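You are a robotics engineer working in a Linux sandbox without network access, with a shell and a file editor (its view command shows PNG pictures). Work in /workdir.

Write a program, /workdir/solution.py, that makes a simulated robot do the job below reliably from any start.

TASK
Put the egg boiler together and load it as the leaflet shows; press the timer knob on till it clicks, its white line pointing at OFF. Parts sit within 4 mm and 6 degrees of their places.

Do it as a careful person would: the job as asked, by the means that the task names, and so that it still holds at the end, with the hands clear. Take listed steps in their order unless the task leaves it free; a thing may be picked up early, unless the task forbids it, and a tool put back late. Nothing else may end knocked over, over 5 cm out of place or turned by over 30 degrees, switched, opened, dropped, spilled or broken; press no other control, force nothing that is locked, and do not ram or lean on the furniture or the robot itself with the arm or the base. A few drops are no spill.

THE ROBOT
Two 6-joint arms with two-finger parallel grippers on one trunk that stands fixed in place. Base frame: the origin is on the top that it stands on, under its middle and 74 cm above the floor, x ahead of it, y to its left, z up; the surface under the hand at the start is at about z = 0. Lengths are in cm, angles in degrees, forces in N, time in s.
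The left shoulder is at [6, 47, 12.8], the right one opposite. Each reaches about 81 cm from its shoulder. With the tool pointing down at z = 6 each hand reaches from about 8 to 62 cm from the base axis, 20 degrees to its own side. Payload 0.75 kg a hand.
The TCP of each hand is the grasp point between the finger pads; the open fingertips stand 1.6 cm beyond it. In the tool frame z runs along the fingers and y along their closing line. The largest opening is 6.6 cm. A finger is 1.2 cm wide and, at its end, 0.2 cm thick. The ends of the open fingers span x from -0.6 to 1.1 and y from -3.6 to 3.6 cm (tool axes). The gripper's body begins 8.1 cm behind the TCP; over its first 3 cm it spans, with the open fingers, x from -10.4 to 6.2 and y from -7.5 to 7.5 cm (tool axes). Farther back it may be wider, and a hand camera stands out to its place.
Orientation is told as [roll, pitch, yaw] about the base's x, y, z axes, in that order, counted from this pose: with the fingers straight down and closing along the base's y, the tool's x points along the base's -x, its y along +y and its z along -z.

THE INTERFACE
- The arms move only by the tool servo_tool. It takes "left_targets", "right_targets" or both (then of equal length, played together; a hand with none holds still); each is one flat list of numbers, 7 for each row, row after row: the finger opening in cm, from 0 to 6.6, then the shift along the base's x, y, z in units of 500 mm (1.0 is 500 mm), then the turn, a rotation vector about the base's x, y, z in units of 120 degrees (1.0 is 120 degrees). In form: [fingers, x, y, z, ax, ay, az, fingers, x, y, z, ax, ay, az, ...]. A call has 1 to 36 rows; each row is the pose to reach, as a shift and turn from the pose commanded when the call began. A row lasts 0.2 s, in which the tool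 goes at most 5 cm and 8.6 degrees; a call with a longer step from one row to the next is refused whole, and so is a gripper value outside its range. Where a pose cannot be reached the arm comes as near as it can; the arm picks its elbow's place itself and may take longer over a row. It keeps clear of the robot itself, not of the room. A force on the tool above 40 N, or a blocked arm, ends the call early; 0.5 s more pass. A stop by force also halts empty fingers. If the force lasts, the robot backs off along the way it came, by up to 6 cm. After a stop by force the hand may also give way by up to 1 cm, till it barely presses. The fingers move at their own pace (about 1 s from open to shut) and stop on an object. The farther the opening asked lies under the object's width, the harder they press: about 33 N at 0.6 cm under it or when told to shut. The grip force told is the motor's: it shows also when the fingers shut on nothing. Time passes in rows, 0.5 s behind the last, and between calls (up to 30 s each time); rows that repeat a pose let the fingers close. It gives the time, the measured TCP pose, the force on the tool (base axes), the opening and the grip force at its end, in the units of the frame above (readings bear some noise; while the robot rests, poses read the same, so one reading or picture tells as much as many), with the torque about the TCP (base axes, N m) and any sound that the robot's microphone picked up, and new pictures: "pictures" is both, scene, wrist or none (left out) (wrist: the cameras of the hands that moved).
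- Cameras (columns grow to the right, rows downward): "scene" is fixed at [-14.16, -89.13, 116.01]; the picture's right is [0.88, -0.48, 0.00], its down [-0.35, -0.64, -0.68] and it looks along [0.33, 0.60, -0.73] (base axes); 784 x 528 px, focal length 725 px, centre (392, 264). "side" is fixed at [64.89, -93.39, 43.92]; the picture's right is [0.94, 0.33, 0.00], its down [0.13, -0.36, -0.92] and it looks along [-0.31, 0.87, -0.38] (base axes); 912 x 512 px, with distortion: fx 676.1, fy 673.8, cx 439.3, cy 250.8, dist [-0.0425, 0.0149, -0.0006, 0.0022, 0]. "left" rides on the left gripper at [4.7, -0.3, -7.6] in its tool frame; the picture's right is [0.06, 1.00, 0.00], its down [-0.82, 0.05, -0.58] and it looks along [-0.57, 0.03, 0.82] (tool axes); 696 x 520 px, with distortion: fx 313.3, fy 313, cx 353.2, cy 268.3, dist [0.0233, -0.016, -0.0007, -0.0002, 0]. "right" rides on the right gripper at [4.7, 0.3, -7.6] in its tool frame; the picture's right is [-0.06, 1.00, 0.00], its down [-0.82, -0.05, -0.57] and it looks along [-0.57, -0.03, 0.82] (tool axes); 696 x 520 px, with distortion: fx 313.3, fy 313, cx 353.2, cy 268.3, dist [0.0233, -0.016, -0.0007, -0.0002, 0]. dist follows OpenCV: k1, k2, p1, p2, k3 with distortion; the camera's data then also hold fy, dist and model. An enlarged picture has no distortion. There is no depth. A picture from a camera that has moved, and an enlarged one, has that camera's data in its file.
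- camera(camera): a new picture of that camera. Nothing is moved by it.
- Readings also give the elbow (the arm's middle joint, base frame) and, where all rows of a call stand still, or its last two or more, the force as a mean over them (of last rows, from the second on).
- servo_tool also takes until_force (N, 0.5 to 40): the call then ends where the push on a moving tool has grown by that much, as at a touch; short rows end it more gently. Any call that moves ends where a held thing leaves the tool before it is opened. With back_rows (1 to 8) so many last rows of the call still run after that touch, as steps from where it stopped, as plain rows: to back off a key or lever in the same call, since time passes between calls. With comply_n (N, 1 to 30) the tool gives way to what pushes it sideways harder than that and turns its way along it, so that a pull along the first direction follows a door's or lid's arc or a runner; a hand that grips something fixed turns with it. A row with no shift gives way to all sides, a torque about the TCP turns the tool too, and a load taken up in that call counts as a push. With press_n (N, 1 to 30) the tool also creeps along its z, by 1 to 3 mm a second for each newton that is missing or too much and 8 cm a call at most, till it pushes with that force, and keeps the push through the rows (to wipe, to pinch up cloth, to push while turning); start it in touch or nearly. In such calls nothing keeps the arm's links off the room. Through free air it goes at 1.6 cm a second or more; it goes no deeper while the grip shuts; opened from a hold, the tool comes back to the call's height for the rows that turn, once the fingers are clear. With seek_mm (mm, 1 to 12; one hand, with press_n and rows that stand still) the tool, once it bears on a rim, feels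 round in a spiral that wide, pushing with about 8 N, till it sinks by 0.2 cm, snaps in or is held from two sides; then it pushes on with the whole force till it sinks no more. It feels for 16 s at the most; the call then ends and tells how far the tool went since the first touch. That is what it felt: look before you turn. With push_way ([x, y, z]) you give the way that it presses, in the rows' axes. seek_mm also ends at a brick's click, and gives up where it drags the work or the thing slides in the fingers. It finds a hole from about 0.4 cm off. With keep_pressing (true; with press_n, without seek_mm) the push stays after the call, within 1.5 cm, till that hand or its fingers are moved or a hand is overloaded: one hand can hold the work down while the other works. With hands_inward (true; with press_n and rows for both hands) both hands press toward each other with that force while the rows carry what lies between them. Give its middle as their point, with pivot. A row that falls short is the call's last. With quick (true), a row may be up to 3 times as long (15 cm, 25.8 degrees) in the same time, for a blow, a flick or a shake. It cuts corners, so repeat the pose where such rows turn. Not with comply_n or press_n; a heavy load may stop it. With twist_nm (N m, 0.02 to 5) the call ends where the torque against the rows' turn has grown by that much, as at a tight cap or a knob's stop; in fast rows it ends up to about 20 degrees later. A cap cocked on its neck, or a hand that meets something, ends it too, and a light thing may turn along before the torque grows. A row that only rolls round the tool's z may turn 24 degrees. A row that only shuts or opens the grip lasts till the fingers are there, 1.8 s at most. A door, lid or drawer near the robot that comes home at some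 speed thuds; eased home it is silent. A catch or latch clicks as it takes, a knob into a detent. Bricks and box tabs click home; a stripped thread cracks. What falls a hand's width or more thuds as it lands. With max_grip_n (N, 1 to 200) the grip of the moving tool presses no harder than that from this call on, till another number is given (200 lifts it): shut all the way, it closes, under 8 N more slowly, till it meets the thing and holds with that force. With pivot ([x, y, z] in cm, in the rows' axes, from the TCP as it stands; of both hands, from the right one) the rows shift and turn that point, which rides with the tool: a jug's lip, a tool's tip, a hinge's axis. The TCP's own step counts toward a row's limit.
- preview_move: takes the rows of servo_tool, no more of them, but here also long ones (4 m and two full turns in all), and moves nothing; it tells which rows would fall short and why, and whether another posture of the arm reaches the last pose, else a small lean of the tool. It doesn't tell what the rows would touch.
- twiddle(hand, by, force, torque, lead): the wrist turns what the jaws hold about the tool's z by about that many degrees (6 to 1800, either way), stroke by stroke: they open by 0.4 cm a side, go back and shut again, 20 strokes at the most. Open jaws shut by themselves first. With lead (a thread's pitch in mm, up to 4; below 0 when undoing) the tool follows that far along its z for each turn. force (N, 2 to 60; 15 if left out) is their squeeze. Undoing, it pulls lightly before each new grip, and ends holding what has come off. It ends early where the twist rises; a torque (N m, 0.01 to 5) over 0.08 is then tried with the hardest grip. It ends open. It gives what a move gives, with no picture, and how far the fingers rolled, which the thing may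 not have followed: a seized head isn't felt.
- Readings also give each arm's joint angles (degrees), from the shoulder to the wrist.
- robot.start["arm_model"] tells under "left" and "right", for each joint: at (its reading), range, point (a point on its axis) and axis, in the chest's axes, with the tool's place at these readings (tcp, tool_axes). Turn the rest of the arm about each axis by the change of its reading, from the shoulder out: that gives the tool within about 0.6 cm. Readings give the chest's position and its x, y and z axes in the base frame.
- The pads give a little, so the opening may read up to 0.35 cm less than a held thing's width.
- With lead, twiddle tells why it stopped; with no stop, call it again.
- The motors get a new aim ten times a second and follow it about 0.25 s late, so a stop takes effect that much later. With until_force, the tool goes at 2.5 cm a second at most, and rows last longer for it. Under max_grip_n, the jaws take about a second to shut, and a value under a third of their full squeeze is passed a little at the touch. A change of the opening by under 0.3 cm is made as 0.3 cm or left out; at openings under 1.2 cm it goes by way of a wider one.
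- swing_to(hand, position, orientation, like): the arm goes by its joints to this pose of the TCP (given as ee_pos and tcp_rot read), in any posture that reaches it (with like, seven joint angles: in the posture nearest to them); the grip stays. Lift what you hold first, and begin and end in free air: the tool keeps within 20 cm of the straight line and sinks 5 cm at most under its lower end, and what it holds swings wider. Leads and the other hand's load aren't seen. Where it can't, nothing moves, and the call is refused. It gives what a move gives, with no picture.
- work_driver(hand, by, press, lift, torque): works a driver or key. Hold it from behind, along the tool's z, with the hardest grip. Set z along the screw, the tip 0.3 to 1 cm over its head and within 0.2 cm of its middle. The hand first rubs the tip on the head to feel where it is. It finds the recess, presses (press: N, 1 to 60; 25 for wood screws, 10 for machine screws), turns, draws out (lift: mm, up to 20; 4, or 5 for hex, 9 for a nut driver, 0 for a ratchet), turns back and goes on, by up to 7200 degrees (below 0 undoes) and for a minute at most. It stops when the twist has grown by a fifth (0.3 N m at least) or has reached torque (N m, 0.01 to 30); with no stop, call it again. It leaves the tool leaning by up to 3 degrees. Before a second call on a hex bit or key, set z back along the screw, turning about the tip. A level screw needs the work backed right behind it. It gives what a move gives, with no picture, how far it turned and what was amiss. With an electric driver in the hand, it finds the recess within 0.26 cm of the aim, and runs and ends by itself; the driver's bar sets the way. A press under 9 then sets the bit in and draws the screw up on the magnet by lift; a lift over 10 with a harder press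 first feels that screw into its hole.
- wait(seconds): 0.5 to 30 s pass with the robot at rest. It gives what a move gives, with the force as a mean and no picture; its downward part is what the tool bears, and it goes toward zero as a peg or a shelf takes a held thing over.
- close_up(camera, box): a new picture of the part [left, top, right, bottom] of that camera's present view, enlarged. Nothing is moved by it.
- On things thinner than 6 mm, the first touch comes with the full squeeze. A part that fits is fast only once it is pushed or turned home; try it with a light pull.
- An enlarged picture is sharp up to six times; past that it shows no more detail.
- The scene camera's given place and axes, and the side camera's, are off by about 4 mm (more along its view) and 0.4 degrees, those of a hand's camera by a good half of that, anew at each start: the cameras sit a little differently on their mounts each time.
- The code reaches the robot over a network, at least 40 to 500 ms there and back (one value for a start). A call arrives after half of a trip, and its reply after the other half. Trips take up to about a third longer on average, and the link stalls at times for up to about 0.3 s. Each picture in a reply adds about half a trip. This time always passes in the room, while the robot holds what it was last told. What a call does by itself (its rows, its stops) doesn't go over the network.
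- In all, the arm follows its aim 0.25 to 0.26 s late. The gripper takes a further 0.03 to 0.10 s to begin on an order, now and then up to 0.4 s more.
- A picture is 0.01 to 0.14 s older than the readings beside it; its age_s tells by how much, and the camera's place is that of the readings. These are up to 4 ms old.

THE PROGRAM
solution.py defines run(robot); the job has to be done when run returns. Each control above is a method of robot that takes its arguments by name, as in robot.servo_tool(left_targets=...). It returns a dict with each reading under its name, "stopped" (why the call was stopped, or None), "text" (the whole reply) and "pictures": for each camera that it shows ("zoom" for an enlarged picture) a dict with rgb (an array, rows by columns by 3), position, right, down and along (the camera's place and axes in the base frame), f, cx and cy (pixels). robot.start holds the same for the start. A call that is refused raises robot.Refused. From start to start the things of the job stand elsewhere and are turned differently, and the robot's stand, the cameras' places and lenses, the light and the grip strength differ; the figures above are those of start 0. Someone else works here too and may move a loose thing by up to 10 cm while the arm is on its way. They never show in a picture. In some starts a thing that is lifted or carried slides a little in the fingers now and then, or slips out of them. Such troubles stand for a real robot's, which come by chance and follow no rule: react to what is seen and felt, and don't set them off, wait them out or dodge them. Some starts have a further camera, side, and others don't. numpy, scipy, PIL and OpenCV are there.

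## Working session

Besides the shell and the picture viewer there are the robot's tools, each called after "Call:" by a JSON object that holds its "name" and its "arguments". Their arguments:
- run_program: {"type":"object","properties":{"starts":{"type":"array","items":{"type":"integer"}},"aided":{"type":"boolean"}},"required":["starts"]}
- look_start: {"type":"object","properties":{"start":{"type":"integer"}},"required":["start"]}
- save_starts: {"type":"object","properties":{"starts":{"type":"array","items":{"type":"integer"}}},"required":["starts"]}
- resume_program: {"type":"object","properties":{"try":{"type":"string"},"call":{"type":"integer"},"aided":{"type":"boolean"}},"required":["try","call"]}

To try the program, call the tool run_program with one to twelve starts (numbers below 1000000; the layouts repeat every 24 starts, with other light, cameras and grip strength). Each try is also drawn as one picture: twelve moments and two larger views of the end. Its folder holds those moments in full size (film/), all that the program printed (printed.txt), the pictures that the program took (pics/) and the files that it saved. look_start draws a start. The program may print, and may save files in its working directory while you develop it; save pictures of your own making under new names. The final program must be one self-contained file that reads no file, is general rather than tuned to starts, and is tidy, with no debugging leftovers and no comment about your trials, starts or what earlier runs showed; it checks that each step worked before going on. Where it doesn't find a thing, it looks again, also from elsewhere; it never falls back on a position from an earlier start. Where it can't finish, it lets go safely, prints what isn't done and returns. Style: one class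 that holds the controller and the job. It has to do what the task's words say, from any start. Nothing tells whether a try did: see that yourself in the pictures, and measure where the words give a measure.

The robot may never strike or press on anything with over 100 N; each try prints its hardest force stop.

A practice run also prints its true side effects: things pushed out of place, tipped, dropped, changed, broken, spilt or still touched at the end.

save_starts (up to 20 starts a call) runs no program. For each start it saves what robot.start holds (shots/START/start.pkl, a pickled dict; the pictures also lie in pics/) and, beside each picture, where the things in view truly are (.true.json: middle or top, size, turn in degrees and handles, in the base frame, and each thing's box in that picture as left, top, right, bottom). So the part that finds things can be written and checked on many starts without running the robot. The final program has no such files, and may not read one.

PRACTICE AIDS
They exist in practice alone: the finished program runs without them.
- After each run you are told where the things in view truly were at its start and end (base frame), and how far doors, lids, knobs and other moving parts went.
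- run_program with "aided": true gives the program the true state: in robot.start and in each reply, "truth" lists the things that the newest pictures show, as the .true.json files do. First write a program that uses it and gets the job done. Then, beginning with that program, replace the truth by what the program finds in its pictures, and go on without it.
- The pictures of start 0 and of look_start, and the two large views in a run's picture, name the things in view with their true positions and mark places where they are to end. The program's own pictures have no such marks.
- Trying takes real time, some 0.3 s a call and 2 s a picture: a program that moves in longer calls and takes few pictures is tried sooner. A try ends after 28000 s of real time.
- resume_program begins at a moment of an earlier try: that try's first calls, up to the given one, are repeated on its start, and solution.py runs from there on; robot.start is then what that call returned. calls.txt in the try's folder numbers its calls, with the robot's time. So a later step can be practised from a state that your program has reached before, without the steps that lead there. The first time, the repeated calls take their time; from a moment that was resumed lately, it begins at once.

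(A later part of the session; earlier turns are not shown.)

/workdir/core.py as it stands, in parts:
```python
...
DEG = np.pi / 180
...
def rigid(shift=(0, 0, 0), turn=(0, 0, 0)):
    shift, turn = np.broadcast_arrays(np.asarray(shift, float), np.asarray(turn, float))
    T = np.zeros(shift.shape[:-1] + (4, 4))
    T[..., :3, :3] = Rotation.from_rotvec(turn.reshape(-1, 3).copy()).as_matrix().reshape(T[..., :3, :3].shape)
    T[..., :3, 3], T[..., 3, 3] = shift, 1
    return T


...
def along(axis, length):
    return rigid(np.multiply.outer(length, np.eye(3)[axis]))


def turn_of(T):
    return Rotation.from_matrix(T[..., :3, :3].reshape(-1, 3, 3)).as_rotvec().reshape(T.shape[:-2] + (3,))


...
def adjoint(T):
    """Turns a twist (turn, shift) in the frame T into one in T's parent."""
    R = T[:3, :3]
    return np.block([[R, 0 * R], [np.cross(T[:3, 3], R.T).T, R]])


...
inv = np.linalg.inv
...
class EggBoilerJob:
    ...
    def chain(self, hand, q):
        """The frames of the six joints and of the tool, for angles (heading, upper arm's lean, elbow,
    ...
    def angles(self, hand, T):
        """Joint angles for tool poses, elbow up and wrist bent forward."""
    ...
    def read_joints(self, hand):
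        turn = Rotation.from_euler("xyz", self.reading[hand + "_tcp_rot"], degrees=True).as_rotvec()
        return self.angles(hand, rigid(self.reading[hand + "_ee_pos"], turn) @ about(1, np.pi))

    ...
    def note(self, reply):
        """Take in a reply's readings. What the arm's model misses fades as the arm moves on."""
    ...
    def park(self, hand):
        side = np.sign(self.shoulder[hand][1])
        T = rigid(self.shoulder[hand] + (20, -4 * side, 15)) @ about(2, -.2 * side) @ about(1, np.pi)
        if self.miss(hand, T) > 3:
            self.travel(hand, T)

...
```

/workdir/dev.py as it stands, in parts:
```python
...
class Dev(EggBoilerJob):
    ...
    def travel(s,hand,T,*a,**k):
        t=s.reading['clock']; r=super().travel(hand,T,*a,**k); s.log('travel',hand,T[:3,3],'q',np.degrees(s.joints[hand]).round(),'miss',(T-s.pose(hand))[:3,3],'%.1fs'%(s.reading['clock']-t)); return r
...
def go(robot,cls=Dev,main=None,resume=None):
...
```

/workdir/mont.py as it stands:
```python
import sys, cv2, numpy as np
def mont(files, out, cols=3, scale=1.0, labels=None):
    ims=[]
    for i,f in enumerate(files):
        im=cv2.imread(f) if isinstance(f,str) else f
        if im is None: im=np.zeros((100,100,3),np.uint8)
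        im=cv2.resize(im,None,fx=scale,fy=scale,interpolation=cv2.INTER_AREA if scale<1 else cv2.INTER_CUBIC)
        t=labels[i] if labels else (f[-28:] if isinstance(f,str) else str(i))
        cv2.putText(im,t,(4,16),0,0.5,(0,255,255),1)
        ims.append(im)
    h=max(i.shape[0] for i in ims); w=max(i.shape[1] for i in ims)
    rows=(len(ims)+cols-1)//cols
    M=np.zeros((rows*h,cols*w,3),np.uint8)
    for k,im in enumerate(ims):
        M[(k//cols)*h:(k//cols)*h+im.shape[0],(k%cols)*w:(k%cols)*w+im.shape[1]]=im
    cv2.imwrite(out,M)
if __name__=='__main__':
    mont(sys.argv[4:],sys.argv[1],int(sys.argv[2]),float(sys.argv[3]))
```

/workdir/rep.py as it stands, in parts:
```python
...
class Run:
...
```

```bash
cd /workdir; grep -v '^ *$' runs/009_start12/printed.txt | grep -E 'find|MISS' | cut -c1-200; sed -n '/INSTALL knob/,$p' runs/009_start12/printed.txt | grep -v '^ *$' | cut -c1-260
```

```text
[5 z1] find left  egg rack True [0.94, 0.07, 0.08, 0.29] err [ 0.08 -0.03 -0.05] tilt 0.0/0 yaw -2.1
[6 z2] find left  egg rack True [0.9, 0.9] err [ 0.35 -0.07  0.05] tilt 0.1/0 yaw -2.2
[6 z2] find left  cup rack True [0.58, 0.26, 0.17, 0.23] err [10.06 17.1   0.57] tilt 0.1/0 yaw -43.2
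[7 z3] find left  cup rack False [0.32, 0.35] 
[7 z3] find left  base True [0.87, 0.14, 0.8, 0.17] err [-0.71 -0.7  -0.  ] tilt 0.0/0 yaw 2.7
[8 z4] find left  base True [0.58, 0.73] err [-0.45 -1.55 -0.  ] tilt 0.0/0 yaw 26.1
[8 z4] find left  knob True [0.71, 0.34, 0.21, 0.23] err [-1.41 -1.44 -0.11] tilt 0.0/0 yaw -126.5
[9 z5] find left  knob True [0.88, 0.9] err [-0.85 -2.67 -1.12] tilt 0.2/0 yaw 0.6
[9 z5] find left  egg 1 True [0.85, 0.86, 0.79, 0.78, 0.88, 0.88, None, None] err [1.   0.39 0.22] tilt 2.0/0
[10 z6] find left  egg 1 True [0.87, 0.87, 0.35, 0.52] err [ 0.93  0.46 -0.16] tilt 0.1/0
[10 z6] find left  egg 2 True [0.85, 0.86, 0.78, 0.78, None, None, 0.32, 0.33] err [ 1.32 -0.04 -0.58] tilt 1.3/0
[11 z7] find left  egg 2 True [0.81, 0.81, 0.69, 0.81] err [ 1.1   0.01 -0.71] tilt 137.3/0
[11 z7] find left  egg 3 True [0.79, 0.79, None, None, 0.36, 0.41, 0.41, 0.43] err [ 1.54 -0.1  -0.59] tilt 1.2/0
[12 z8] find left  egg 3 True [0.75, 0.65, 0.75, 0.75] err [ 1.4  -0.01 -0.74] tilt 121.6/0
[12 z8] find left  egg 4 False [None, None, 0.25, 0.38, 0.19, 0.16, 0.46, 0.43] 
[12 z8] find left  cup 1 True [0.9, 0.81, 0.27, 0.2] err [ 0.38 -0.98 -0.18] tilt 0.0/0
[13 z9] find left  cup 1 True [0.92] err [ 0.38 -0.84 -0.58] tilt 0.2/0
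[13 z9] find left  cup 2 True [0.82, 0.29, 0.19, 0.27] err [ 0.36 -1.29 -0.13] tilt 0.0/0
[14 z10] find left  cup 2 True [0.92] err [ 0.36 -1.14 -0.49] tilt 0.4/0
[16 z11] find left  egg 4 True [0.88, 0.88, 0.18, 0.19, 0.23, 0.28, 0.26, 0.35] err [ 0.66 -0.18  0.01] tilt 1.7/0
[17 z12] find left  egg 4 True [0.87, 0.87, 0.0, 0.24] err [ 0.69 -0.18  0.12] tilt 0.8/0
[17 z12] find left  ring True [0.48, 0.1, 0.1, 0.11] err [ 1.06 -0.79  0.08] tilt 2.1/4
[18 z13] find left  ring True [0.37] err [ 0.84 -0.82  0.34] tilt 3.0/4
[20 z14] find left  dish False [0.18, 0.2, 0.21, 0.31] 
[22 z15] find left  cup rack False [0.08, 0.15, 0.28, 0.37] 
[24 z16] find left  dish False [0.32, 0.15, 0.21, None] 
[24 z16] find left  lid False [0.81, 0.26, 0.28, 0.22] 
[28 z18] find right cup rack True [0.84, None, 0.2, 0.16] err [ 0.82 -0.18  0.66] tilt 0.2/0 yaw 0.6
[29 z19] find right cup rack True [0.69, 0.69] err [ 0.82 -0.2   0.44] tilt 0.1/0 yaw -1.2
[29 z19] find right dish False [0.19, 0.11, 0.47, 0.13] 
[29 z19] find right lid False [0.74, 0.29, 0.16, 0.22] 
[31 z20] find right dish False [0.55, 0.14, 0.13, 0.15] 
[31 z20] find right lid True [0.67, 0.15, 0.18, 0.18] err [ 0.57 -0.17  0.36] tilt 3.7/4
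[32 z21] find right lid True [0.71] err [ 0.62 -0.17  0.36] tilt 3.4/4
[36 z23] find right dish False [0.37, 0.12, 0.24, 0.15] 
[39 z24] MISSING dish
[39 z24] INSTALL knob call 39 clock 71.1
[39 z24] ROUTE knob right z [ 0.06  0.05 -1.  ] y [-0.61  0.79  0.  ]  [ 52.1  -17.55   1.64]
[40 z24] travel right [ 51.95 -17.67   8.87] q [32. 49. 50.  3. 78. -5.] miss [0.43 0.23 0.73] 4.0s
[41 z25] track right knob True [0.91] err [ 0.65 -0.31 -0.22] tilt 0.1/0 yaw 0.5
[42 z25] glide (0.3,) [0.05] left [-0.02  0.   -0.07] [-0.39  0.77  0.1 ] F [2.5, 0.4, 3.7]
[43 z26] track right knob True [0.91] err [ 0.62 -0.33 -0.16] tilt 0.2/0 yaw 0.4
[47 z26] glide (0.12,) [0.43 0.36 0.14 0.11] left [-0.02 -0.01  0.22] [ 0.08  0.14 -0.17] F [-1.9, -0.2, -3.0]
[48 z26] fingers (0, 200) 2.7 25.8
[49 z26] glide (1,) [0.41] left [0.1  0.05 0.76] [ 0.54 -0.97 -0.04] F [-1.0, 1.0, -6.2]
[50 z27] track right knob True [0.91] err [ 0.6  -0.27 -0.14] tilt 0.4/1 yaw 0.2
[50 z27]   in hand: shift [-0.05 -0.03 -0.26] turn [-0.07 -0.89  0.47] | knob in base [-0.67 22.34  2.94] turn [-0.25 -0.3  -2.89]
[51 z27] travel right [29.69 -6.19  7.25] q [ 32.  65.   0.   2. 121.   0.] miss [-21.    12.17 -11.54] 2.5s
[52 z28] track right base True [0.69] err [ 0.96 -1.49 -0.01] tilt 0.1/0 yaw 32.1
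[52 z28] track right knob True [0.92] err [ 0.55 -0.34 -0.23] tilt 8.5/9 yaw -0.1
[52 z28]   in hand: shift [-0.05 -0.03 -0.25] turn [-0.07 -0.74  0.46] | knob in base [ 1.05 22.26 16.76] turn [-0.62 -8.47 -3.16]
[57 z28] glide (0.1, 4, 0.6) [0.73 0.41 0.12 0.15] left [0.12 0.05 0.09] [ 0.22 -0.1   0.47] F [5.5, 7.8, -0.5]
[58 z29] track right base True [0.64] err [ 0.97 -1.48 -0.  ] tilt 0.0/0 yaw 32.1
[58 z29] track right knob True [0.91] err [ 0.68 -0.03 -0.41] tilt 0.6/1 yaw -0.3
[58 z29]   in hand: shift [-0.06 -0.03 -0.24] turn [-0.16 -0.64  0.5 ] | knob in base [10.65 -0.18  3.99] turn [ 0.03 -0.59 -0.4 ]
[59 z29] glide (0.1, 1, 0.6) [0.04] left [ 0.02  0.01 -0.07] [ 0.    0.39 -0.05] F [0.9, 1.9, 3.2]
[60 z29] FOLLOW True None ["right joints allow a turn about the tool's z of: [150.0, -200.0]"]
[61 z30] track right base True [0.62] err [ 0.97 -1.48 -0.  ] tilt 0.1/0 yaw 32.1
[61 z30] track right knob True [0.9] err [ 0.65 -0.1  -0.33] tilt 0.8/0 yaw -0.6
[61 z30]   in hand: shift [-0.06 -0.03 -0.25] turn [-0.2  -0.55  0.52] | knob in base [10.54 -0.02  1.68] turn [-0.11  0.75  0.36]
[62 z30] fingers (4,) 3.82 0.0
[64 z30] glide (1,) [1.57 0.15] left [ 0.13 -0.09 -0.01] [ 0.07  0.02 -0.2 ] F [0.4, 1.0, -5.4]
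[65 z30] fingers (6.6,) 6.6 0.1
[66 z31] track right base True [0.69] err [ 0.97 -1.47 -0.  ] tilt 0.0/0 yaw 32.0
[66 z31] track right knob False [0.12] err [-0.08  0.66  2.7 ] tilt 0.0/90 yaw 75.0
[66 z31]   placed: knob in base [10.6  0.   3.2] turn [-0. -0.  0.]
[66 z31] INSTALL dish call 66 clock 116.3
[66 z31] ROUTE dish right z [ 0.  0. -1.] y [-0.67  0.74  0.  ]  [ 27.3 -36.9   1.6]
[67 z31] travel right [ 24.52 -33.28   9.4 ] q [ 36.  -8. 123.   3.  65.  -5.] miss [-0.02 -0.34 -1.15] 7.8s
[68 z32] track right dish True [0.55] err [ 0.26 -0.29 -0.02] tilt 0.0/0
[69 z32] glide (0.3,) [0.2] left [ 0.11  0.07 -0.32] [-0.82  0.25 -0.56] F [-0.9, 2.5, 3.8]
[70 z33] track right dish True [0.56] err [ 0.27 -0.29 -0.  ] tilt 0.1/0
[72 z33] glide (0.12,) [0.34 0.1 ] left [0.   0.1  0.06] [ 0.08 -0.3   0.25] F [-0.1, -1.7, -5.1]
[73 z33] fingers (0, 200) 0.23 26.3
[74 z33] glide (1,) [0.15] left [0.08 0.09 0.03] [ 0.24 -0.06  0.2 ] F [0.6, -0.8, -6.0]
[75 z34] track right dish True [0.65] err [ 0.32 -0.35  0.02] tilt 0.2/0
[75 z34]   in hand: shift [-0.01  0.09 -0.09] turn [-0.2  -0.54  1.08] | dish in base [30.56 23.71  3.81] turn [0.08 0.2 ]
[76 z34] travel right [33.67  0.55 11.51] q [ 59.  57.  31.   2.  94. -27.] miss [-0.24 -0.01  1.22] 4.7s
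[77 z35] track right base True [0.67] err [ 0.98 -1.45 -0.  ] tilt 0.0/0 yaw 32.0
[77 z35] track right dish False [0.11] err [ 0.4  -0.2   0.12] tilt 1.1/1
[77 z35]   in hand: shift [-0.01  0.09 -0.09] turn [-0.22 -0.57  1.08] | dish in base [-0.12  0.    7.62] turn [-1.1  -0.23]
[81 z35] glide (0.1, 4, 0.6) [0.3  0.29 0.19 0.14] left [ 0.08 -0.11  0.01] [-0.47 -0.23  0.34] F [10.4, 19.3, -0.5]
[82 z36] track right base True [0.69] err [ 0.98 -1.45 -0.  ] tilt 0.0/0 yaw 32.0
[82 z36] track right dish False [0.09] err [ 0.47 -0.24  0.1 ] tilt 0.5/1
[82 z36]   in hand: shift [-0.01  0.09 -0.09] turn [-0.23 -0.59  1.07] | dish in base [ 0.02 -0.2   4.71] turn [0.01 0.58]
[83 z36] glide (0.1, 1, 0.6) [0.07] left [ 0.05 -0.03 -0.05] [-0.34  0.07  0.18] F [1.3, 2.7, 0.2]
[84 z37] track right base True [0.68] err [ 0.98 -1.45 -0.  ] tilt 0.1/0 yaw 32.0
[84 z37] track right dish False [0.08] err [ 0.43 -0.18  0.05] tilt 0.3/0
[84 z37]   in hand: shift [-0.01  0.09 -0.09] turn [-0.23 -0.6   1.08] | dish in base [ 0.06 -0.05  4.06] turn [0.23 0.3 ]
[85 z37] fingers (0.6,) 0.7 0.1
[86 z37] glide (1,) [0.21] left [-0.13 -0.15 -0.13] [-0.08  0.05 -0.04] F [-2.5, -4.1, -5.6]
[87 z37] fingers (6.6,) 6.6 0.1
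[88 z38] track right base True [0.62] err [ 0.97 -1.45 -0.  ] tilt 0.1/0 yaw 32.0
[88 z38] track right dish False [0.05] err [ 0.5  -0.18 -0.  ] tilt 0.1/0
[88 z38]   placed: dish in base [ 0. -0.  4.] turn [-0. -0.]
[88 z38] INSTALL egg rack call 88 clock 150.2
[88 z38] ROUTE egg rack left z [ 0.06 -0.16 -0.98] y [0.94 0.35 0.  ]  [29.96 19.16  3.47]
[89 z38] travel right [ 25.98 -43.    27.79] q [ 13. -17.  93.   1. 104.   2.] miss [ 0.15 -0.42 -1.56] 4.6s
[90 z38] travel left [29.65 19.99 12.47] q [-46.   8. 104.  -5.  59.  28.] miss [ 0.12 -0.14  0.2 ] 3.4s
[91 z39] track left  egg rack True [0.86] err [ 0.42 -0.03  0.14] tilt 0.2/0 yaw 0.2
[94 z39] glide (0.3,) [0.32 0.41 0.05] left [-0.    0.01  0.1 ] [-0.13  0.18  0.01] F [-0.7, 0.1, -5.4]
[95 z40] track left  egg rack True [0.84] err [ 0.4  -0.03  0.13] tilt 0.1/0 yaw 0.3
[96 z40] glide (0.12,) [0.1] left [-0.07 -0.04 -0.11] [-0.03  0.04 -0.12] F [0.8, -1.3, 4.4]
[97 z40] fingers (0, 200) 1.46 25.9
[98 z40] glide (1,) [0.19] left [0.11 0.01 0.23] [-0.01 -0.32  0.36] F [0.1, 0.2, -6.4]
[99 z41] track left  egg rack True [0.9] err [ 0.35 -0.07  0.09] tilt 0.2/0 yaw -0.2
[99 z41]   in hand: shift [-0.01 -0.   -0.03] turn [-0.24 -0.11 -0.03] | egg rack in base [ -4.52 -20.45   3.7 ] turn [ -0.29   0.13 143.81]
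[100 z41] travel left [38.21 -0.16 15.67] q [-57.  53.  30.   5.  89. -20.] miss [-0.22  0.13  0.55] 3.7s
[101 z42] track left  base False [0.41] err [ 0.97 -1.45 -0.  ] tilt 0.0/0 yaw 32.0
[101 z42] track left  egg rack True [0.86] err [ 0.35 -0.03  0.15] tilt 1.2/2 yaw 0.1
[101 z42]   in hand: shift [-0.02  0.02 -0.02] turn [-0.04  0.06 -0.06] | egg rack in base [-0.22  0.17  9.45] turn [  -1.47   -1.18 -179.86]
[105 z42] glide (0.1, 4, 0.6) [0.29 0.19 0.26 0.18] left [ 0.11 -0.02  0.23] [-0.31 -0.2   0.23] F [6.3, -8.9, -2.1]
[106 z43] track left  base False [0.36] err [ 0.97 -1.45 -0.  ] tilt 0.0/0 yaw 32.0
[106 z43] track left  egg rack True [0.78] err [ 0.28 -0.08  0.18] tilt 0.7/1 yaw 0.2
[106 z43]   in hand: shift [-0.01  0.03 -0.04] turn [ 0.51 -0.72 -0.63] | egg rack in base [ 0.11 -0.04  7.98] turn [   0.5     0.93 -179.76]
[107 z43] glide (0.1, 1, 0.6) [0.37] left [ 0.18 -0.17 -0.58] [0.39 0.05 0.23] F [4.2, -8.6, 7.6]
[108 z44] track left  base False [0.39] err [ 0.97 -1.45 -0.  ] tilt 0.0/0 yaw 32.0
[108 z44] track left  egg rack False [0.22] err [ 0.21 -0.03  0.18] tilt 0.4/3 yaw -0.3
[108 z44]   in hand: shift [-0.01  0.03 -0.04] turn [ 0.51 -0.72 -0.63] | egg rack in base [ 0.07 -0.21  7.58] turn [ -0.29  -0.54 179.77]
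[109 z44] fingers (4,) 3.95 0.0
[110 z44] glide (1,) [0.48] left [-0.05 -0.11  0.91] [-0.85 -0.61 -0.13] F [1.0, 0.5, -5.2]
[111 z44] fingers (6.6,) 6.55 0.2
[112 z45] track left  base False [0.44] err [ 0.97 -1.45 -0.  ] tilt 0.0/0 yaw 32.0
[112 z45] track left  egg rack True [0.74] err [ 0.33 -0.04  0.06] tilt 0.2/0 yaw -0.2
[112 z45]   placed: egg rack in base [ 0.04 -0.08  7.06] turn [ -0.25  -0.04 179.9 ]
[112 z45] INSTALL egg 2 call 112 clock 184.4
Traceback (most recent call last):
  File "/workdir/dev.py", line 107, in go
    try: (main or cls.run)(job)
         ~~~~~~~~~~~~~~~~~^^^^^
  File "/workdir/core.py", line 984, in run
    self.assemble()
    ~~~~~~~~~~~~~^^
  File "/workdir/core.py", line 978, in assemble
    self.install(self.next_part())
    ~~~~~~~~~~~~^^^^^^^^^^^^^^^^^^
  File "/workdir/dev.py", line 97, in install
    s.log('INSTALL',name,'call',n,'clock',s.reading['clock']); return super().install(name)
                                                                      ~~~~~~~~~~~~~~~^^^^^^
  File "/workdir/core.py", line 961, in install
    hand, grasp, stop = self.route(name)
                        ~~~~~~~~~~^^^^^^
  File "/workdir/dev.py", line 78, in route
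    r=super().route(name); A=s.pose(name)@r[1]; s.grasp=r[1]; s.log('ROUTE',name,r[0],'z',A[:3,2],'y',A[:3,1],'stop' if r[2] is not None else '',s.middle(name)); return r
  File "/workdir/core.py", line 883, in route
    raise RuntimeError(f"no grasp brings the {name} to its place")
RuntimeError: no grasp brings the egg 2 to its place
offsets {'left': array([ 0.17,  0.44, -0.71, -0.15, -0.23, -2.69]), 'right': array([ 0.35, -0.07, -0.05, -1.9 , -0.8 , -0.96])}
real 220 s {'servo_tool': 146, 'close_up': 42}
```

View /workdir/runs/009_start12/film.png

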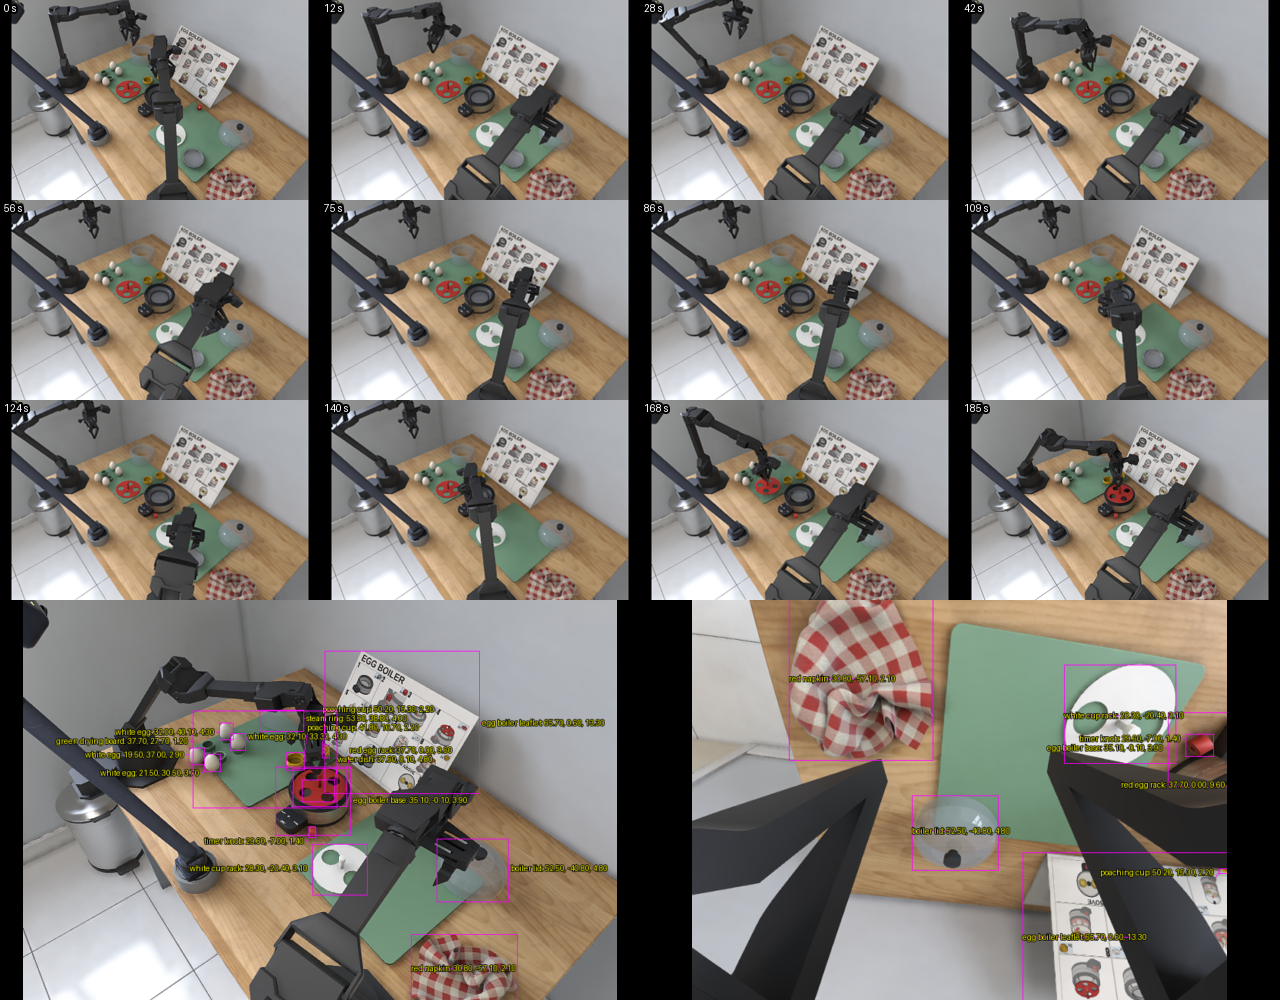

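```bash
cd /workdir; python3 rep.py 9 3 4 27 29 32 34 35 36 37 38 42 43 45
```

```text
(no output)
```

View /workdir/view/a.png

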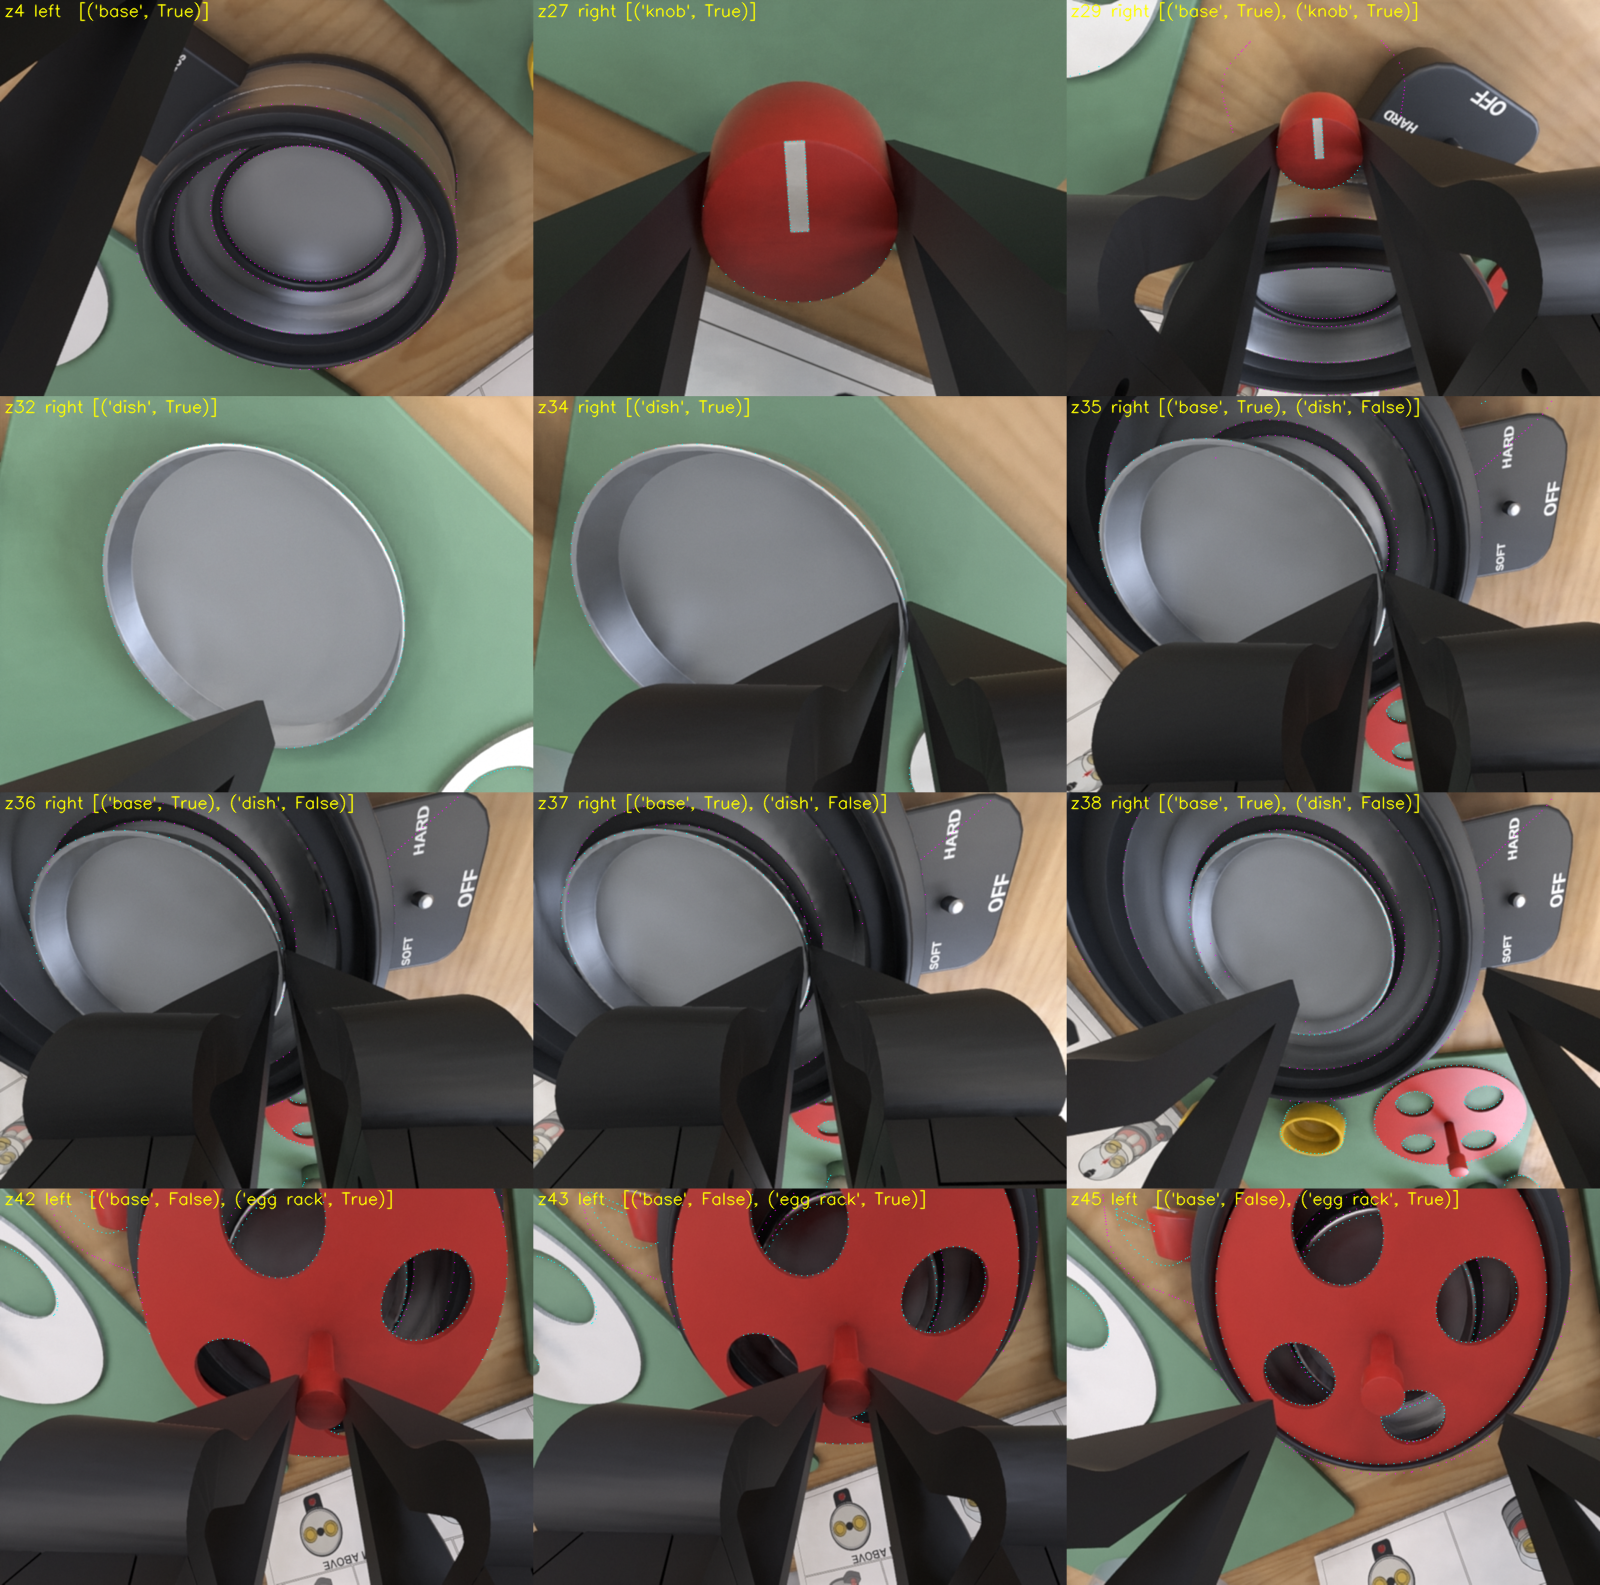

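```bash
cd /workdir; cat > t5.py <<'EOF'
from rep import *
R=Run(9)
c=R.calls[50]; print(c[0],len(c[1]['right_targets'])//7); print({k:v for k,v in c[2].items() if k not in('truth','text')}); print(c[2]['text'][:600])
j=R.job
for i in list(range(42,48))+list(range(76,83))+list(range(100,107)):
    c=R.calls[i]
    if c[0]!='servo_tool': continue
    h='left' if 'left_targets' in c[1] else 'right'
    j.reading=R.calls[[k for k in range(i) if R.calls[k][0]=='servo_tool'][-1]][2]; q0=j.read_joints(h); j.reading=c[2]; q1=j.read_joints(h)
    row=np.array(c[1][h+'_targets'][-7:]); T0=j.chain(h,q0)[-1]; T=rigid(turn=row[4:]*120*DEG)@T0; T[:3,3]=T0[:3,3]+row[1:4]*50
    print(i+1,'cmd',np.degrees(j.angles(h,T)-q0),'got',np.degrees(q1-q0),'F',c[2][h+'_force'])
EOF
python3 t5.py
```

```text
servo_tool 19
{'stopped': None, 'clock': 88.1, 'left_ee_pos': [25.19, 42.76, 28.15], 'left_tcp_rot': [-0.1, 0.5, -15.0], 'left_force': [1.0, -0.5, -0.1], 'left_moment': [0.0, -0.01, 0.08], 'left_gripper_width': 6.6, 'left_finger_force': 0.0, 'left_joint angles': [12.3, -29.4, 0.0, 107.4, 0.1, 102.5, -2.7], 'left_elbow': [-3.31, 49.0, 41.91], 'right_ee_pos': [50.29, -18.25, 18.62], 'right_tcp_rot': [2.0, 5.9, 33.1], 'right_force': [-5.6, -3.1, 0.5], 'right_moment': [-0.01, -0.1, 0.05], 'right_gripper_width': 2.7, 'right_finger_force': 25.9, 'right_joint angles': [32.2, 52.2, 0.0, 14.2, 2.2, 119.5, 0.2], 'right_elbow': [29.1, -32.41, 26.49], 'right hand out of reach, approached as far as the arm can': 'row 6 (row 6: the arm is stretched; short by 1.9 cm and 1.0 degrees)', "right joints allow a turn about the tool's z of": [170.0, -170.0], 'chest position': [-0.02, -0.0, 12.79], 'chest axes': [[1.0, 0.0, 0.0], [0.0, 1.0, 0.0], [0.0, 0.0, 1.0]], 'pictures': {}}
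clock: 88.1
left_ee_pos: [25.19, 42.76, 28.15]
left_tcp_rot: [-0.1, 0.5, -15.0]
left_force: [1.0, -0.5, -0.1]
left_moment: [0.0, -0.01, 0.08]
left_gripper_width: 6.6
left_finger_force: 0.0
left_joint angles: [12.3, -29.4, 0.0, 107.4, 0.1, 102.5, -2.7]
left_elbow: [-3.31, 49.0, 41.91]
right_ee_pos: [50.29, -18.25, 18.62]
right_tcp_rot: [2.0, 5.9, 33.1]
right_force: [-5.6, -3.1, 0.5]
right_moment: [-0.01, -0.1, 0.05]
right_gripper_width: 2.7
right_finger_force: 25.9
right_joint angles: [32.2, 52.2, 0.0, 14.2, 2.2, 119.5, 0.2]
right_elbow: [29.1, -32.41, 26.49]
right hand out of reach, approached
44 cmd [-0.45  2.2   1.77  0.59 -2.88 -0.43] got [ 0.02  2.08  1.54  0.57 -2.42 -0.24] F [1.7, 2.2, 7.7]
45 cmd [-0.12  0.15 -0.94 -0.41  0.    0.46] got [-0.01  0.32 -0.58 -0.12  0.45  0.35] F [-7.0, -2.5, 4.8]
46 cmd [-0.11 -0.83 -0.17 -0.17 -0.47 -0.5 ] got [-0.04  0.02 -0.03 -0.42 -0.98 -0.13] F [-3.0, -0.6, -0.8]
47 cmd [-0.08 -0.18 -0.15  0.44  0.5  -0.09] got [-0.04 -0.03  0.02  0.12  0.12 -0.17] F [-1.9, -0.2, -3.0]
48 cmd [-0.  0.  0.  0.  0. -0.] got [-0.04 -0.05  0.02  0.01  0.34 -0.13] F [-6.9, -3.5, -0.2]
78 cmd [ 0.11 -1.42  8.11 -0.23 -7.79  0.52] got [ 0.11 -1.19  8.73 -0.3  -8.26  0.11] F [11.1, 18.3, -0.4]
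79 cmd [ 0.06 -0.21 -0.87  0.47  0.47  0.4 ] got [ 0.07 -0.15 -0.16  0.36  0.48  0.05] F [0.2, -0.3, -6.4]
80 cmd [-0.   -0.01 -0.49 -0.43 -0.01  0.37] got [-0.02  0.03 -1.19 -0.31  0.43  0.61] F [4.5, 6.0, -2.9]
81 cmd [ 0.   -0.05  0.89  0.44 -0.43 -0.5 ] got [-0.   -0.18  0.93  0.5  -0.85  0.03] F [10.4, 19.3, -0.5]
83 cmd [ 0.    0.98  1.19 -0.53 -1.36 -0.26] got [ 0.04 -0.09  1.51 -0.4  -1.5  -0.06] F [1.3, 2.7, 0.2]
102 cmd [ 0.27 -2.23  6.49 -0.91 -5.06 -0.34] got [ 0.11 -1.38  5.46 -0.67 -4.85 -0.79] F [9.5, -15.9, 5.8]
103 cmd [ 0.08 -0.83  1.   -0.24 -0.2   0.63] got [ 0.01 -0.3   0.59 -0.05 -0.2   0.1 ] F [11.7, -17.4, 3.8]
104 cmd [ 0.07 -0.53  0.4  -0.19 -0.01  0.54] got [ 0.   -0.13  0.34 -0.12  0.37  0.7 ] F [9.0, -15.8, 0.5]
105 cmd [ 0.06 -0.39  0.   -0.06 -0.36 -0.5 ] got [-0.01 -0.29  0.27 -0.08 -0.33 -0.  ] F [6.3, -8.9, -2.1]
107 cmd [ 0.    1.69  0.57  0.67 -0.55  0.66] got [-0.   -0.29  1.27  0.06 -0.75  0.42] F [4.2, -8.6, 7.6]
```

```bash
cd /workdir; cat > t5.py <<'EOF'
from rep import *
R=Run(9)
j=R.job
for i in list(range(39,50))+list(range(75,84))+list(range(99,107)):
    c=R.calls[i]
    if c[0]!='servo_tool':
        z=c[2]['pictures']['zoom']; T=rigid(z['position']); T[:3,:3]=np.transpose([z['right'],z['down'],z['along']]); T=T@inv(j.local[h+' camera'])
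        print(i+1,'cam',np.degrees(j.angles(h,T)),z['position']); continue
    h='left' if 'left_targets' in c[1] else 'right'
    j.reading=c[2]; q1=j.read_joints(h); a=np.array(c[2][h+'_joint angles'])[[0,1,3,4,5,6]]+(0,11.2,-11.2,0,0,0); a*=(-1,1,1,-1,1,-1) if h=='left' else 1
    fr=j.chain(h,q1); J=np.transpose([adjoint(rigid(-fr[-1][:3,3])@T)[:,ax] for T,ax in zip(fr,(2,1,1,2,1,2))]); tau=J.T@np.r_[c[2][h+'_moment'],np.array(c[2][h+'_force'])/100]
    print(i+1,'pose',np.degrees(q1),'read',a,'tau',tau,c[2]['clock'])
EOF
python3 t5.py
```

```text
40 pose [31.91 49.32 49.94  2.87 77.95 -4.69] read [31.9 49.2 50.1  2.9 77.9 -4.8] tau [-0.38  1.78  4.26 -0.24  3.03  0.07] 75.1
41 cam [31.86 49.2  50.15  2.97 77.81 -4.81] [ 47.06 -20.8   15.26]
42 pose [32.35 50.96 52.36  1.82 72.67  0.31] read [32.4 50.9 52.4  1.8 72.7  0.3] tau [-0.5  -2.04 -1.61 -0.1  -0.37 -0.05] 77.1
43 cam [32.32 50.87 52.51  1.86 72.6   0.25] [ 47.13 -20.11  12.44]
44 pose [32.38 53.03 53.9   2.4  70.25  0.07] read [32.4 53.  54.   2.3 70.2  0. ] tau [ 0.41 -4.17 -2.77  0.12 -0.34  0.08] 79.2
45 pose [32.37 53.35 53.32  2.27 70.7   0.42] read [32.4 53.3 53.5  2.2 70.7  0.4] tau [ 0.85 -1.51  0.99  0.33  1.75  0.1 ] 80.2
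46 pose [32.33 53.37 53.29  1.86 69.72  0.29] read [32.3 53.3 53.5  1.9 69.7  0.3] tau [0.52 0.89 1.21 0.27 0.74 0.11] 81.2
47 pose [32.3  53.34 53.31  1.97 69.84  0.12] read [32.3 53.3 53.4  1.9 69.8  0.1] tau [0.38 1.71 1.29 0.09 0.28 0.08] 82.2
48 pose [32.26 53.29 53.33  1.98 70.17 -0.01] read [32.3 53.3 53.4  2.  70.2  0. ] tau [ 0.49  0.82  2.18  0.05  1.46 -0.06] 83.8
49 pose [32.24 52.58 50.17  2.05 75.15 -0.08] read [32.3 52.6 50.2  2.  75.2 -0.1] tau [ 0.69  3.27  1.82  0.16 -0.01  0.05] 85.6
50 cam [32.17 52.52 50.27  2.11 75.15 -0.13] [ 47.34 -20.1   12.19]
76 pose [ 59.4   57.27  31.24   1.56  93.95 -26.59] read [ 59.4  57.3  31.3   1.6  94.  -26.6] tau [ 0.   -1.55 -3.81  0.19 -3.29  0.1 ] 137.4
77 cam [ 59.26  57.24  31.29   1.75  93.94 -26.68] [33.26 -4.   17.82]
78 pose [ 59.51  56.08  39.97   1.26  85.7  -26.49] read [ 59.5  56.1  39.9   1.3  85.7 -26.5] tau [-0.14 -0.98 -4.74  0.08 -4.18 -0.11] 139.9
79 pose [ 59.58  55.93  39.81   1.62  86.18 -26.44] read [ 59.6  55.9  39.8   1.7  86.2 -26.5] tau [-0.06  3.39  1.8  -0.21 -0.11 -0.12] 140.9
80 pose [ 59.56  55.96  38.62   1.32  86.61 -25.83] read [ 59.6  55.9  38.8   1.3  86.6 -25.8] tau [-0.4   1.3  -0.71 -0.22 -1.4  -0.09] 142.0
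81 pose [ 59.55  55.79  39.54   1.81  85.76 -25.79] read [ 59.6  55.8  39.5   1.8  85.9 -25.8] tau [ 0.26 -0.8  -4.7   0.12 -4.24  0.06] 143.0
82 cam [ 59.44  55.75  39.62   1.95  85.78 -25.96] [32.87 -4.12 14.8 ]
83 pose [ 59.59  55.69  41.05   1.41  84.26 -25.86] read [ 59.6  55.6  41.1   1.4  84.3 -25.9] tau [ 0.04 -0.38 -0.84  0.21 -0.68  0.08] 144.9
84 cam [ 59.48  55.52  41.37   1.58  84.18 -25.98] [32.84 -4.26 14.11]
100 pose [-57.36  53.27  29.6    4.96  89.15 -20.14] read [-57.4  53.2  29.7   5.   89.2 -20.1] tau [ 0.15  2.31  4.75 -0.19  4.03  0.12] 171.4
101 cam [-57.35  53.29  29.56   4.92  89.14 -20.16] [33.23  2.95 21.75]
102 pose [-57.26  51.88  35.07   4.29  84.3  -20.93] read [-57.3  51.9  35.1   4.3  84.3 -20.9] tau [-0.62 -3.16 -5.26 -0.14 -3.83 -0.01] 173.8
103 pose [-57.25  51.58  35.66   4.24  84.1  -20.84] read [-57.3  51.5  35.8   4.2  84.  -20.9] tau [ 0.11 -2.24 -5.32  0.1  -4.48 -0.2 ] 174.8
104 pose [-57.24  51.45  36.     4.11  84.47 -20.13] read [-57.3  51.5  35.9   4.1  84.6 -20.1] tau [-0.72 -0.27 -3.61 -0.11 -3.7  -0.09] 175.8
105 pose [-57.25  51.16  36.27   4.03  84.14 -20.14] read [-57.3  51.1  36.3   4.   84.1 -20.1] tau [ 0.12  1.18 -1.41  0.03 -2.19 -0.01] 176.8
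106 cam [-57.19  51.19  36.21   3.98  84.1  -20.1 ] [32.99  3.25 20.26]
107 pose [-57.25  50.87  37.54   4.08  83.39 -19.72] read [-57.3  50.9  37.5   4.1  83.5 -19.8] tau [-0.73 -4.14 -4.17 -0.3  -1.98 -0.06] 178.8
```

```bash
cd /workdir; cat > e2.py <<'EOF'
from dev import *
def main(j):
    h='right'; j.park('left'); j.keep=False
    q=np.radians([59,52,38,2,85,-25]); j.travel(h,j.chain(h,q)[-1]@along(2,-4)); 
    cmd=j.joints[h].copy(); q0=cmd.copy()
    def step(d,n=2,lab=''):
        nonlocal cmd
        A=j.chain(h,cmd)[-1]; cmd=cmd+np.radians(d); B=j.chain(h,cmd)[-1]
        row=[6.6,*((B-A)[:3,3]/50),*(turn_of(B@inv(A))/(120*DEG))]
        j.note(j.robot.servo_tool(right_targets=row*n)); print(lab,np.degrees(cmd-q0),np.degrees(j.joints[h]-q0))
    for k in range(3): step(np.zeros(6),lab='null')
    for ax in (4,2,0):
        for s in [.15]*6+[0,0]+[-.15]*10+[0]: step(np.eye(6)[ax]*s,lab='j%d'%ax)
EOF
cat > solution.py <<'EOF'
import sys; sys.path.insert(0,'/workdir')
import dev, e2
def run(robot): dev.go(robot,main=e2.main)
EOF
```

```text
(no output)
```

Call:
{"name": "run_program", "arguments": {"starts": [12], "aided": true}}

```text
start 12: the program ran to its end; ended at 68 s after 62 calls; force stops 0; side effects: none; picture: runs/010_start12/film.png
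truly, at the start (base frame, cm): egg boiler base middle [35.1, -0.1, 3.9], turned -86.0 degrees; water dish middle [27.3, -36.9, 1.6], turned 22.0 degrees; red egg rack middle [29.5, 19.2, 3.4], turned -90.0 degrees; white egg middle [19.5, 37.0, 2.9], turned 175.0 degrees; white egg middle [32.0, 40.1, 4.3], turned -90.0 degrees; white egg middle [21.5, 30.5, 3.7], turned -92.0 degrees; white egg middle [32.1, 33.3, 4.3], turned -90.0 degrees; steam ring middle [53.5, 38.8, 4.0], turned 51.0 degrees; white cup rack middle [28.3, -20.4, 3.1], turned -90.0 degrees; poaching cup middle [41.8, 16.7, 2.2], turned -119.0 degrees; poaching cup middle [50.2, 15.3, 2.2], turned -90.0 degrees; boiler lid middle [52.5, -40.8, 4.8], turned -129.0 degrees; timer knob middle [51.3, -17.3, 1.7], turned -57.0 degrees; green drying board middle [37.7, 27.7, 1.2], turned -90.0 degrees; green drying board middle [36.6, -28.5, 0.4], turned -90.0 degrees; egg boiler leaflet middle [65.7, 0.6, 13.3], turned -89.0 degrees
truly, at the end (base frame, cm): egg boiler base middle [35.1, -0.1, 3.9], turned -86.0 degrees; water dish middle [27.3, -36.9, 1.6], turned 22.0 degrees; red egg rack middle [29.5, 19.2, 3.4], turned -90.0 degrees; white egg middle [19.5, 37.0, 2.9], turned 175.0 degrees; white egg middle [32.0, 40.1, 4.3], turned -90.0 degrees; white egg middle [21.5, 30.5, 3.7], turned -92.0 degrees; white egg middle [32.1, 33.3, 4.3], turned -90.0 degrees; steam ring middle [53.5, 38.8, 4.0], turned 51.0 degrees; white cup rack middle [28.3, -20.4, 3.1], turned -90.0 degrees; poaching cup middle [41.8, 16.7, 2.2], turned -119.0 degrees; poaching cup middle [50.2, 15.3, 2.2], turned -90.0 degrees; boiler lid middle [52.5, -40.8, 4.8], turned -129.0 degrees; timer knob middle [51.3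, -17.3, 1.7], turned -57.0 degrees; green drying board middle [37.7, 27.7, 1.2], turned -90.0 degrees; egg boiler leaflet middle [65.7, 0.6, 13.3], turned -89.0 degrees; green drying board middle [36.6, -28.5, 0.4], turned -90.0 degrees

j0 [-0.15  0.   -0.6   0.   -0.6   0.  ] [ 0.45  0.22  0.69  0.09 -1.51 -0.42]
j0 [-0.3  0.  -0.6  0.  -0.6  0. ] [ 0.14  0.12  0.86  0.14 -1.67 -0.43]
j0 [-0.45  0.   -0.6   0.   -0.6   0.  ] [-0.03  0.09  0.88  0.19 -1.75 -0.51]
j0 [-0.6  0.  -0.6  0.  -0.6  0. ] [-0.04  0.15  0.17 -0.03 -0.87 -0.48]
j0 [-0.6  0.  -0.6  0.  -0.6  0. ] [-0.06  0.2   0.07 -0.03 -0.81 -0.49]
offsets {'left': array([0., 0., 0., 0., 0., 0.]), 'right': array([0., 0., 0., 0., 0., 0.])}
real 42 s {'servo_tool': 42}
```

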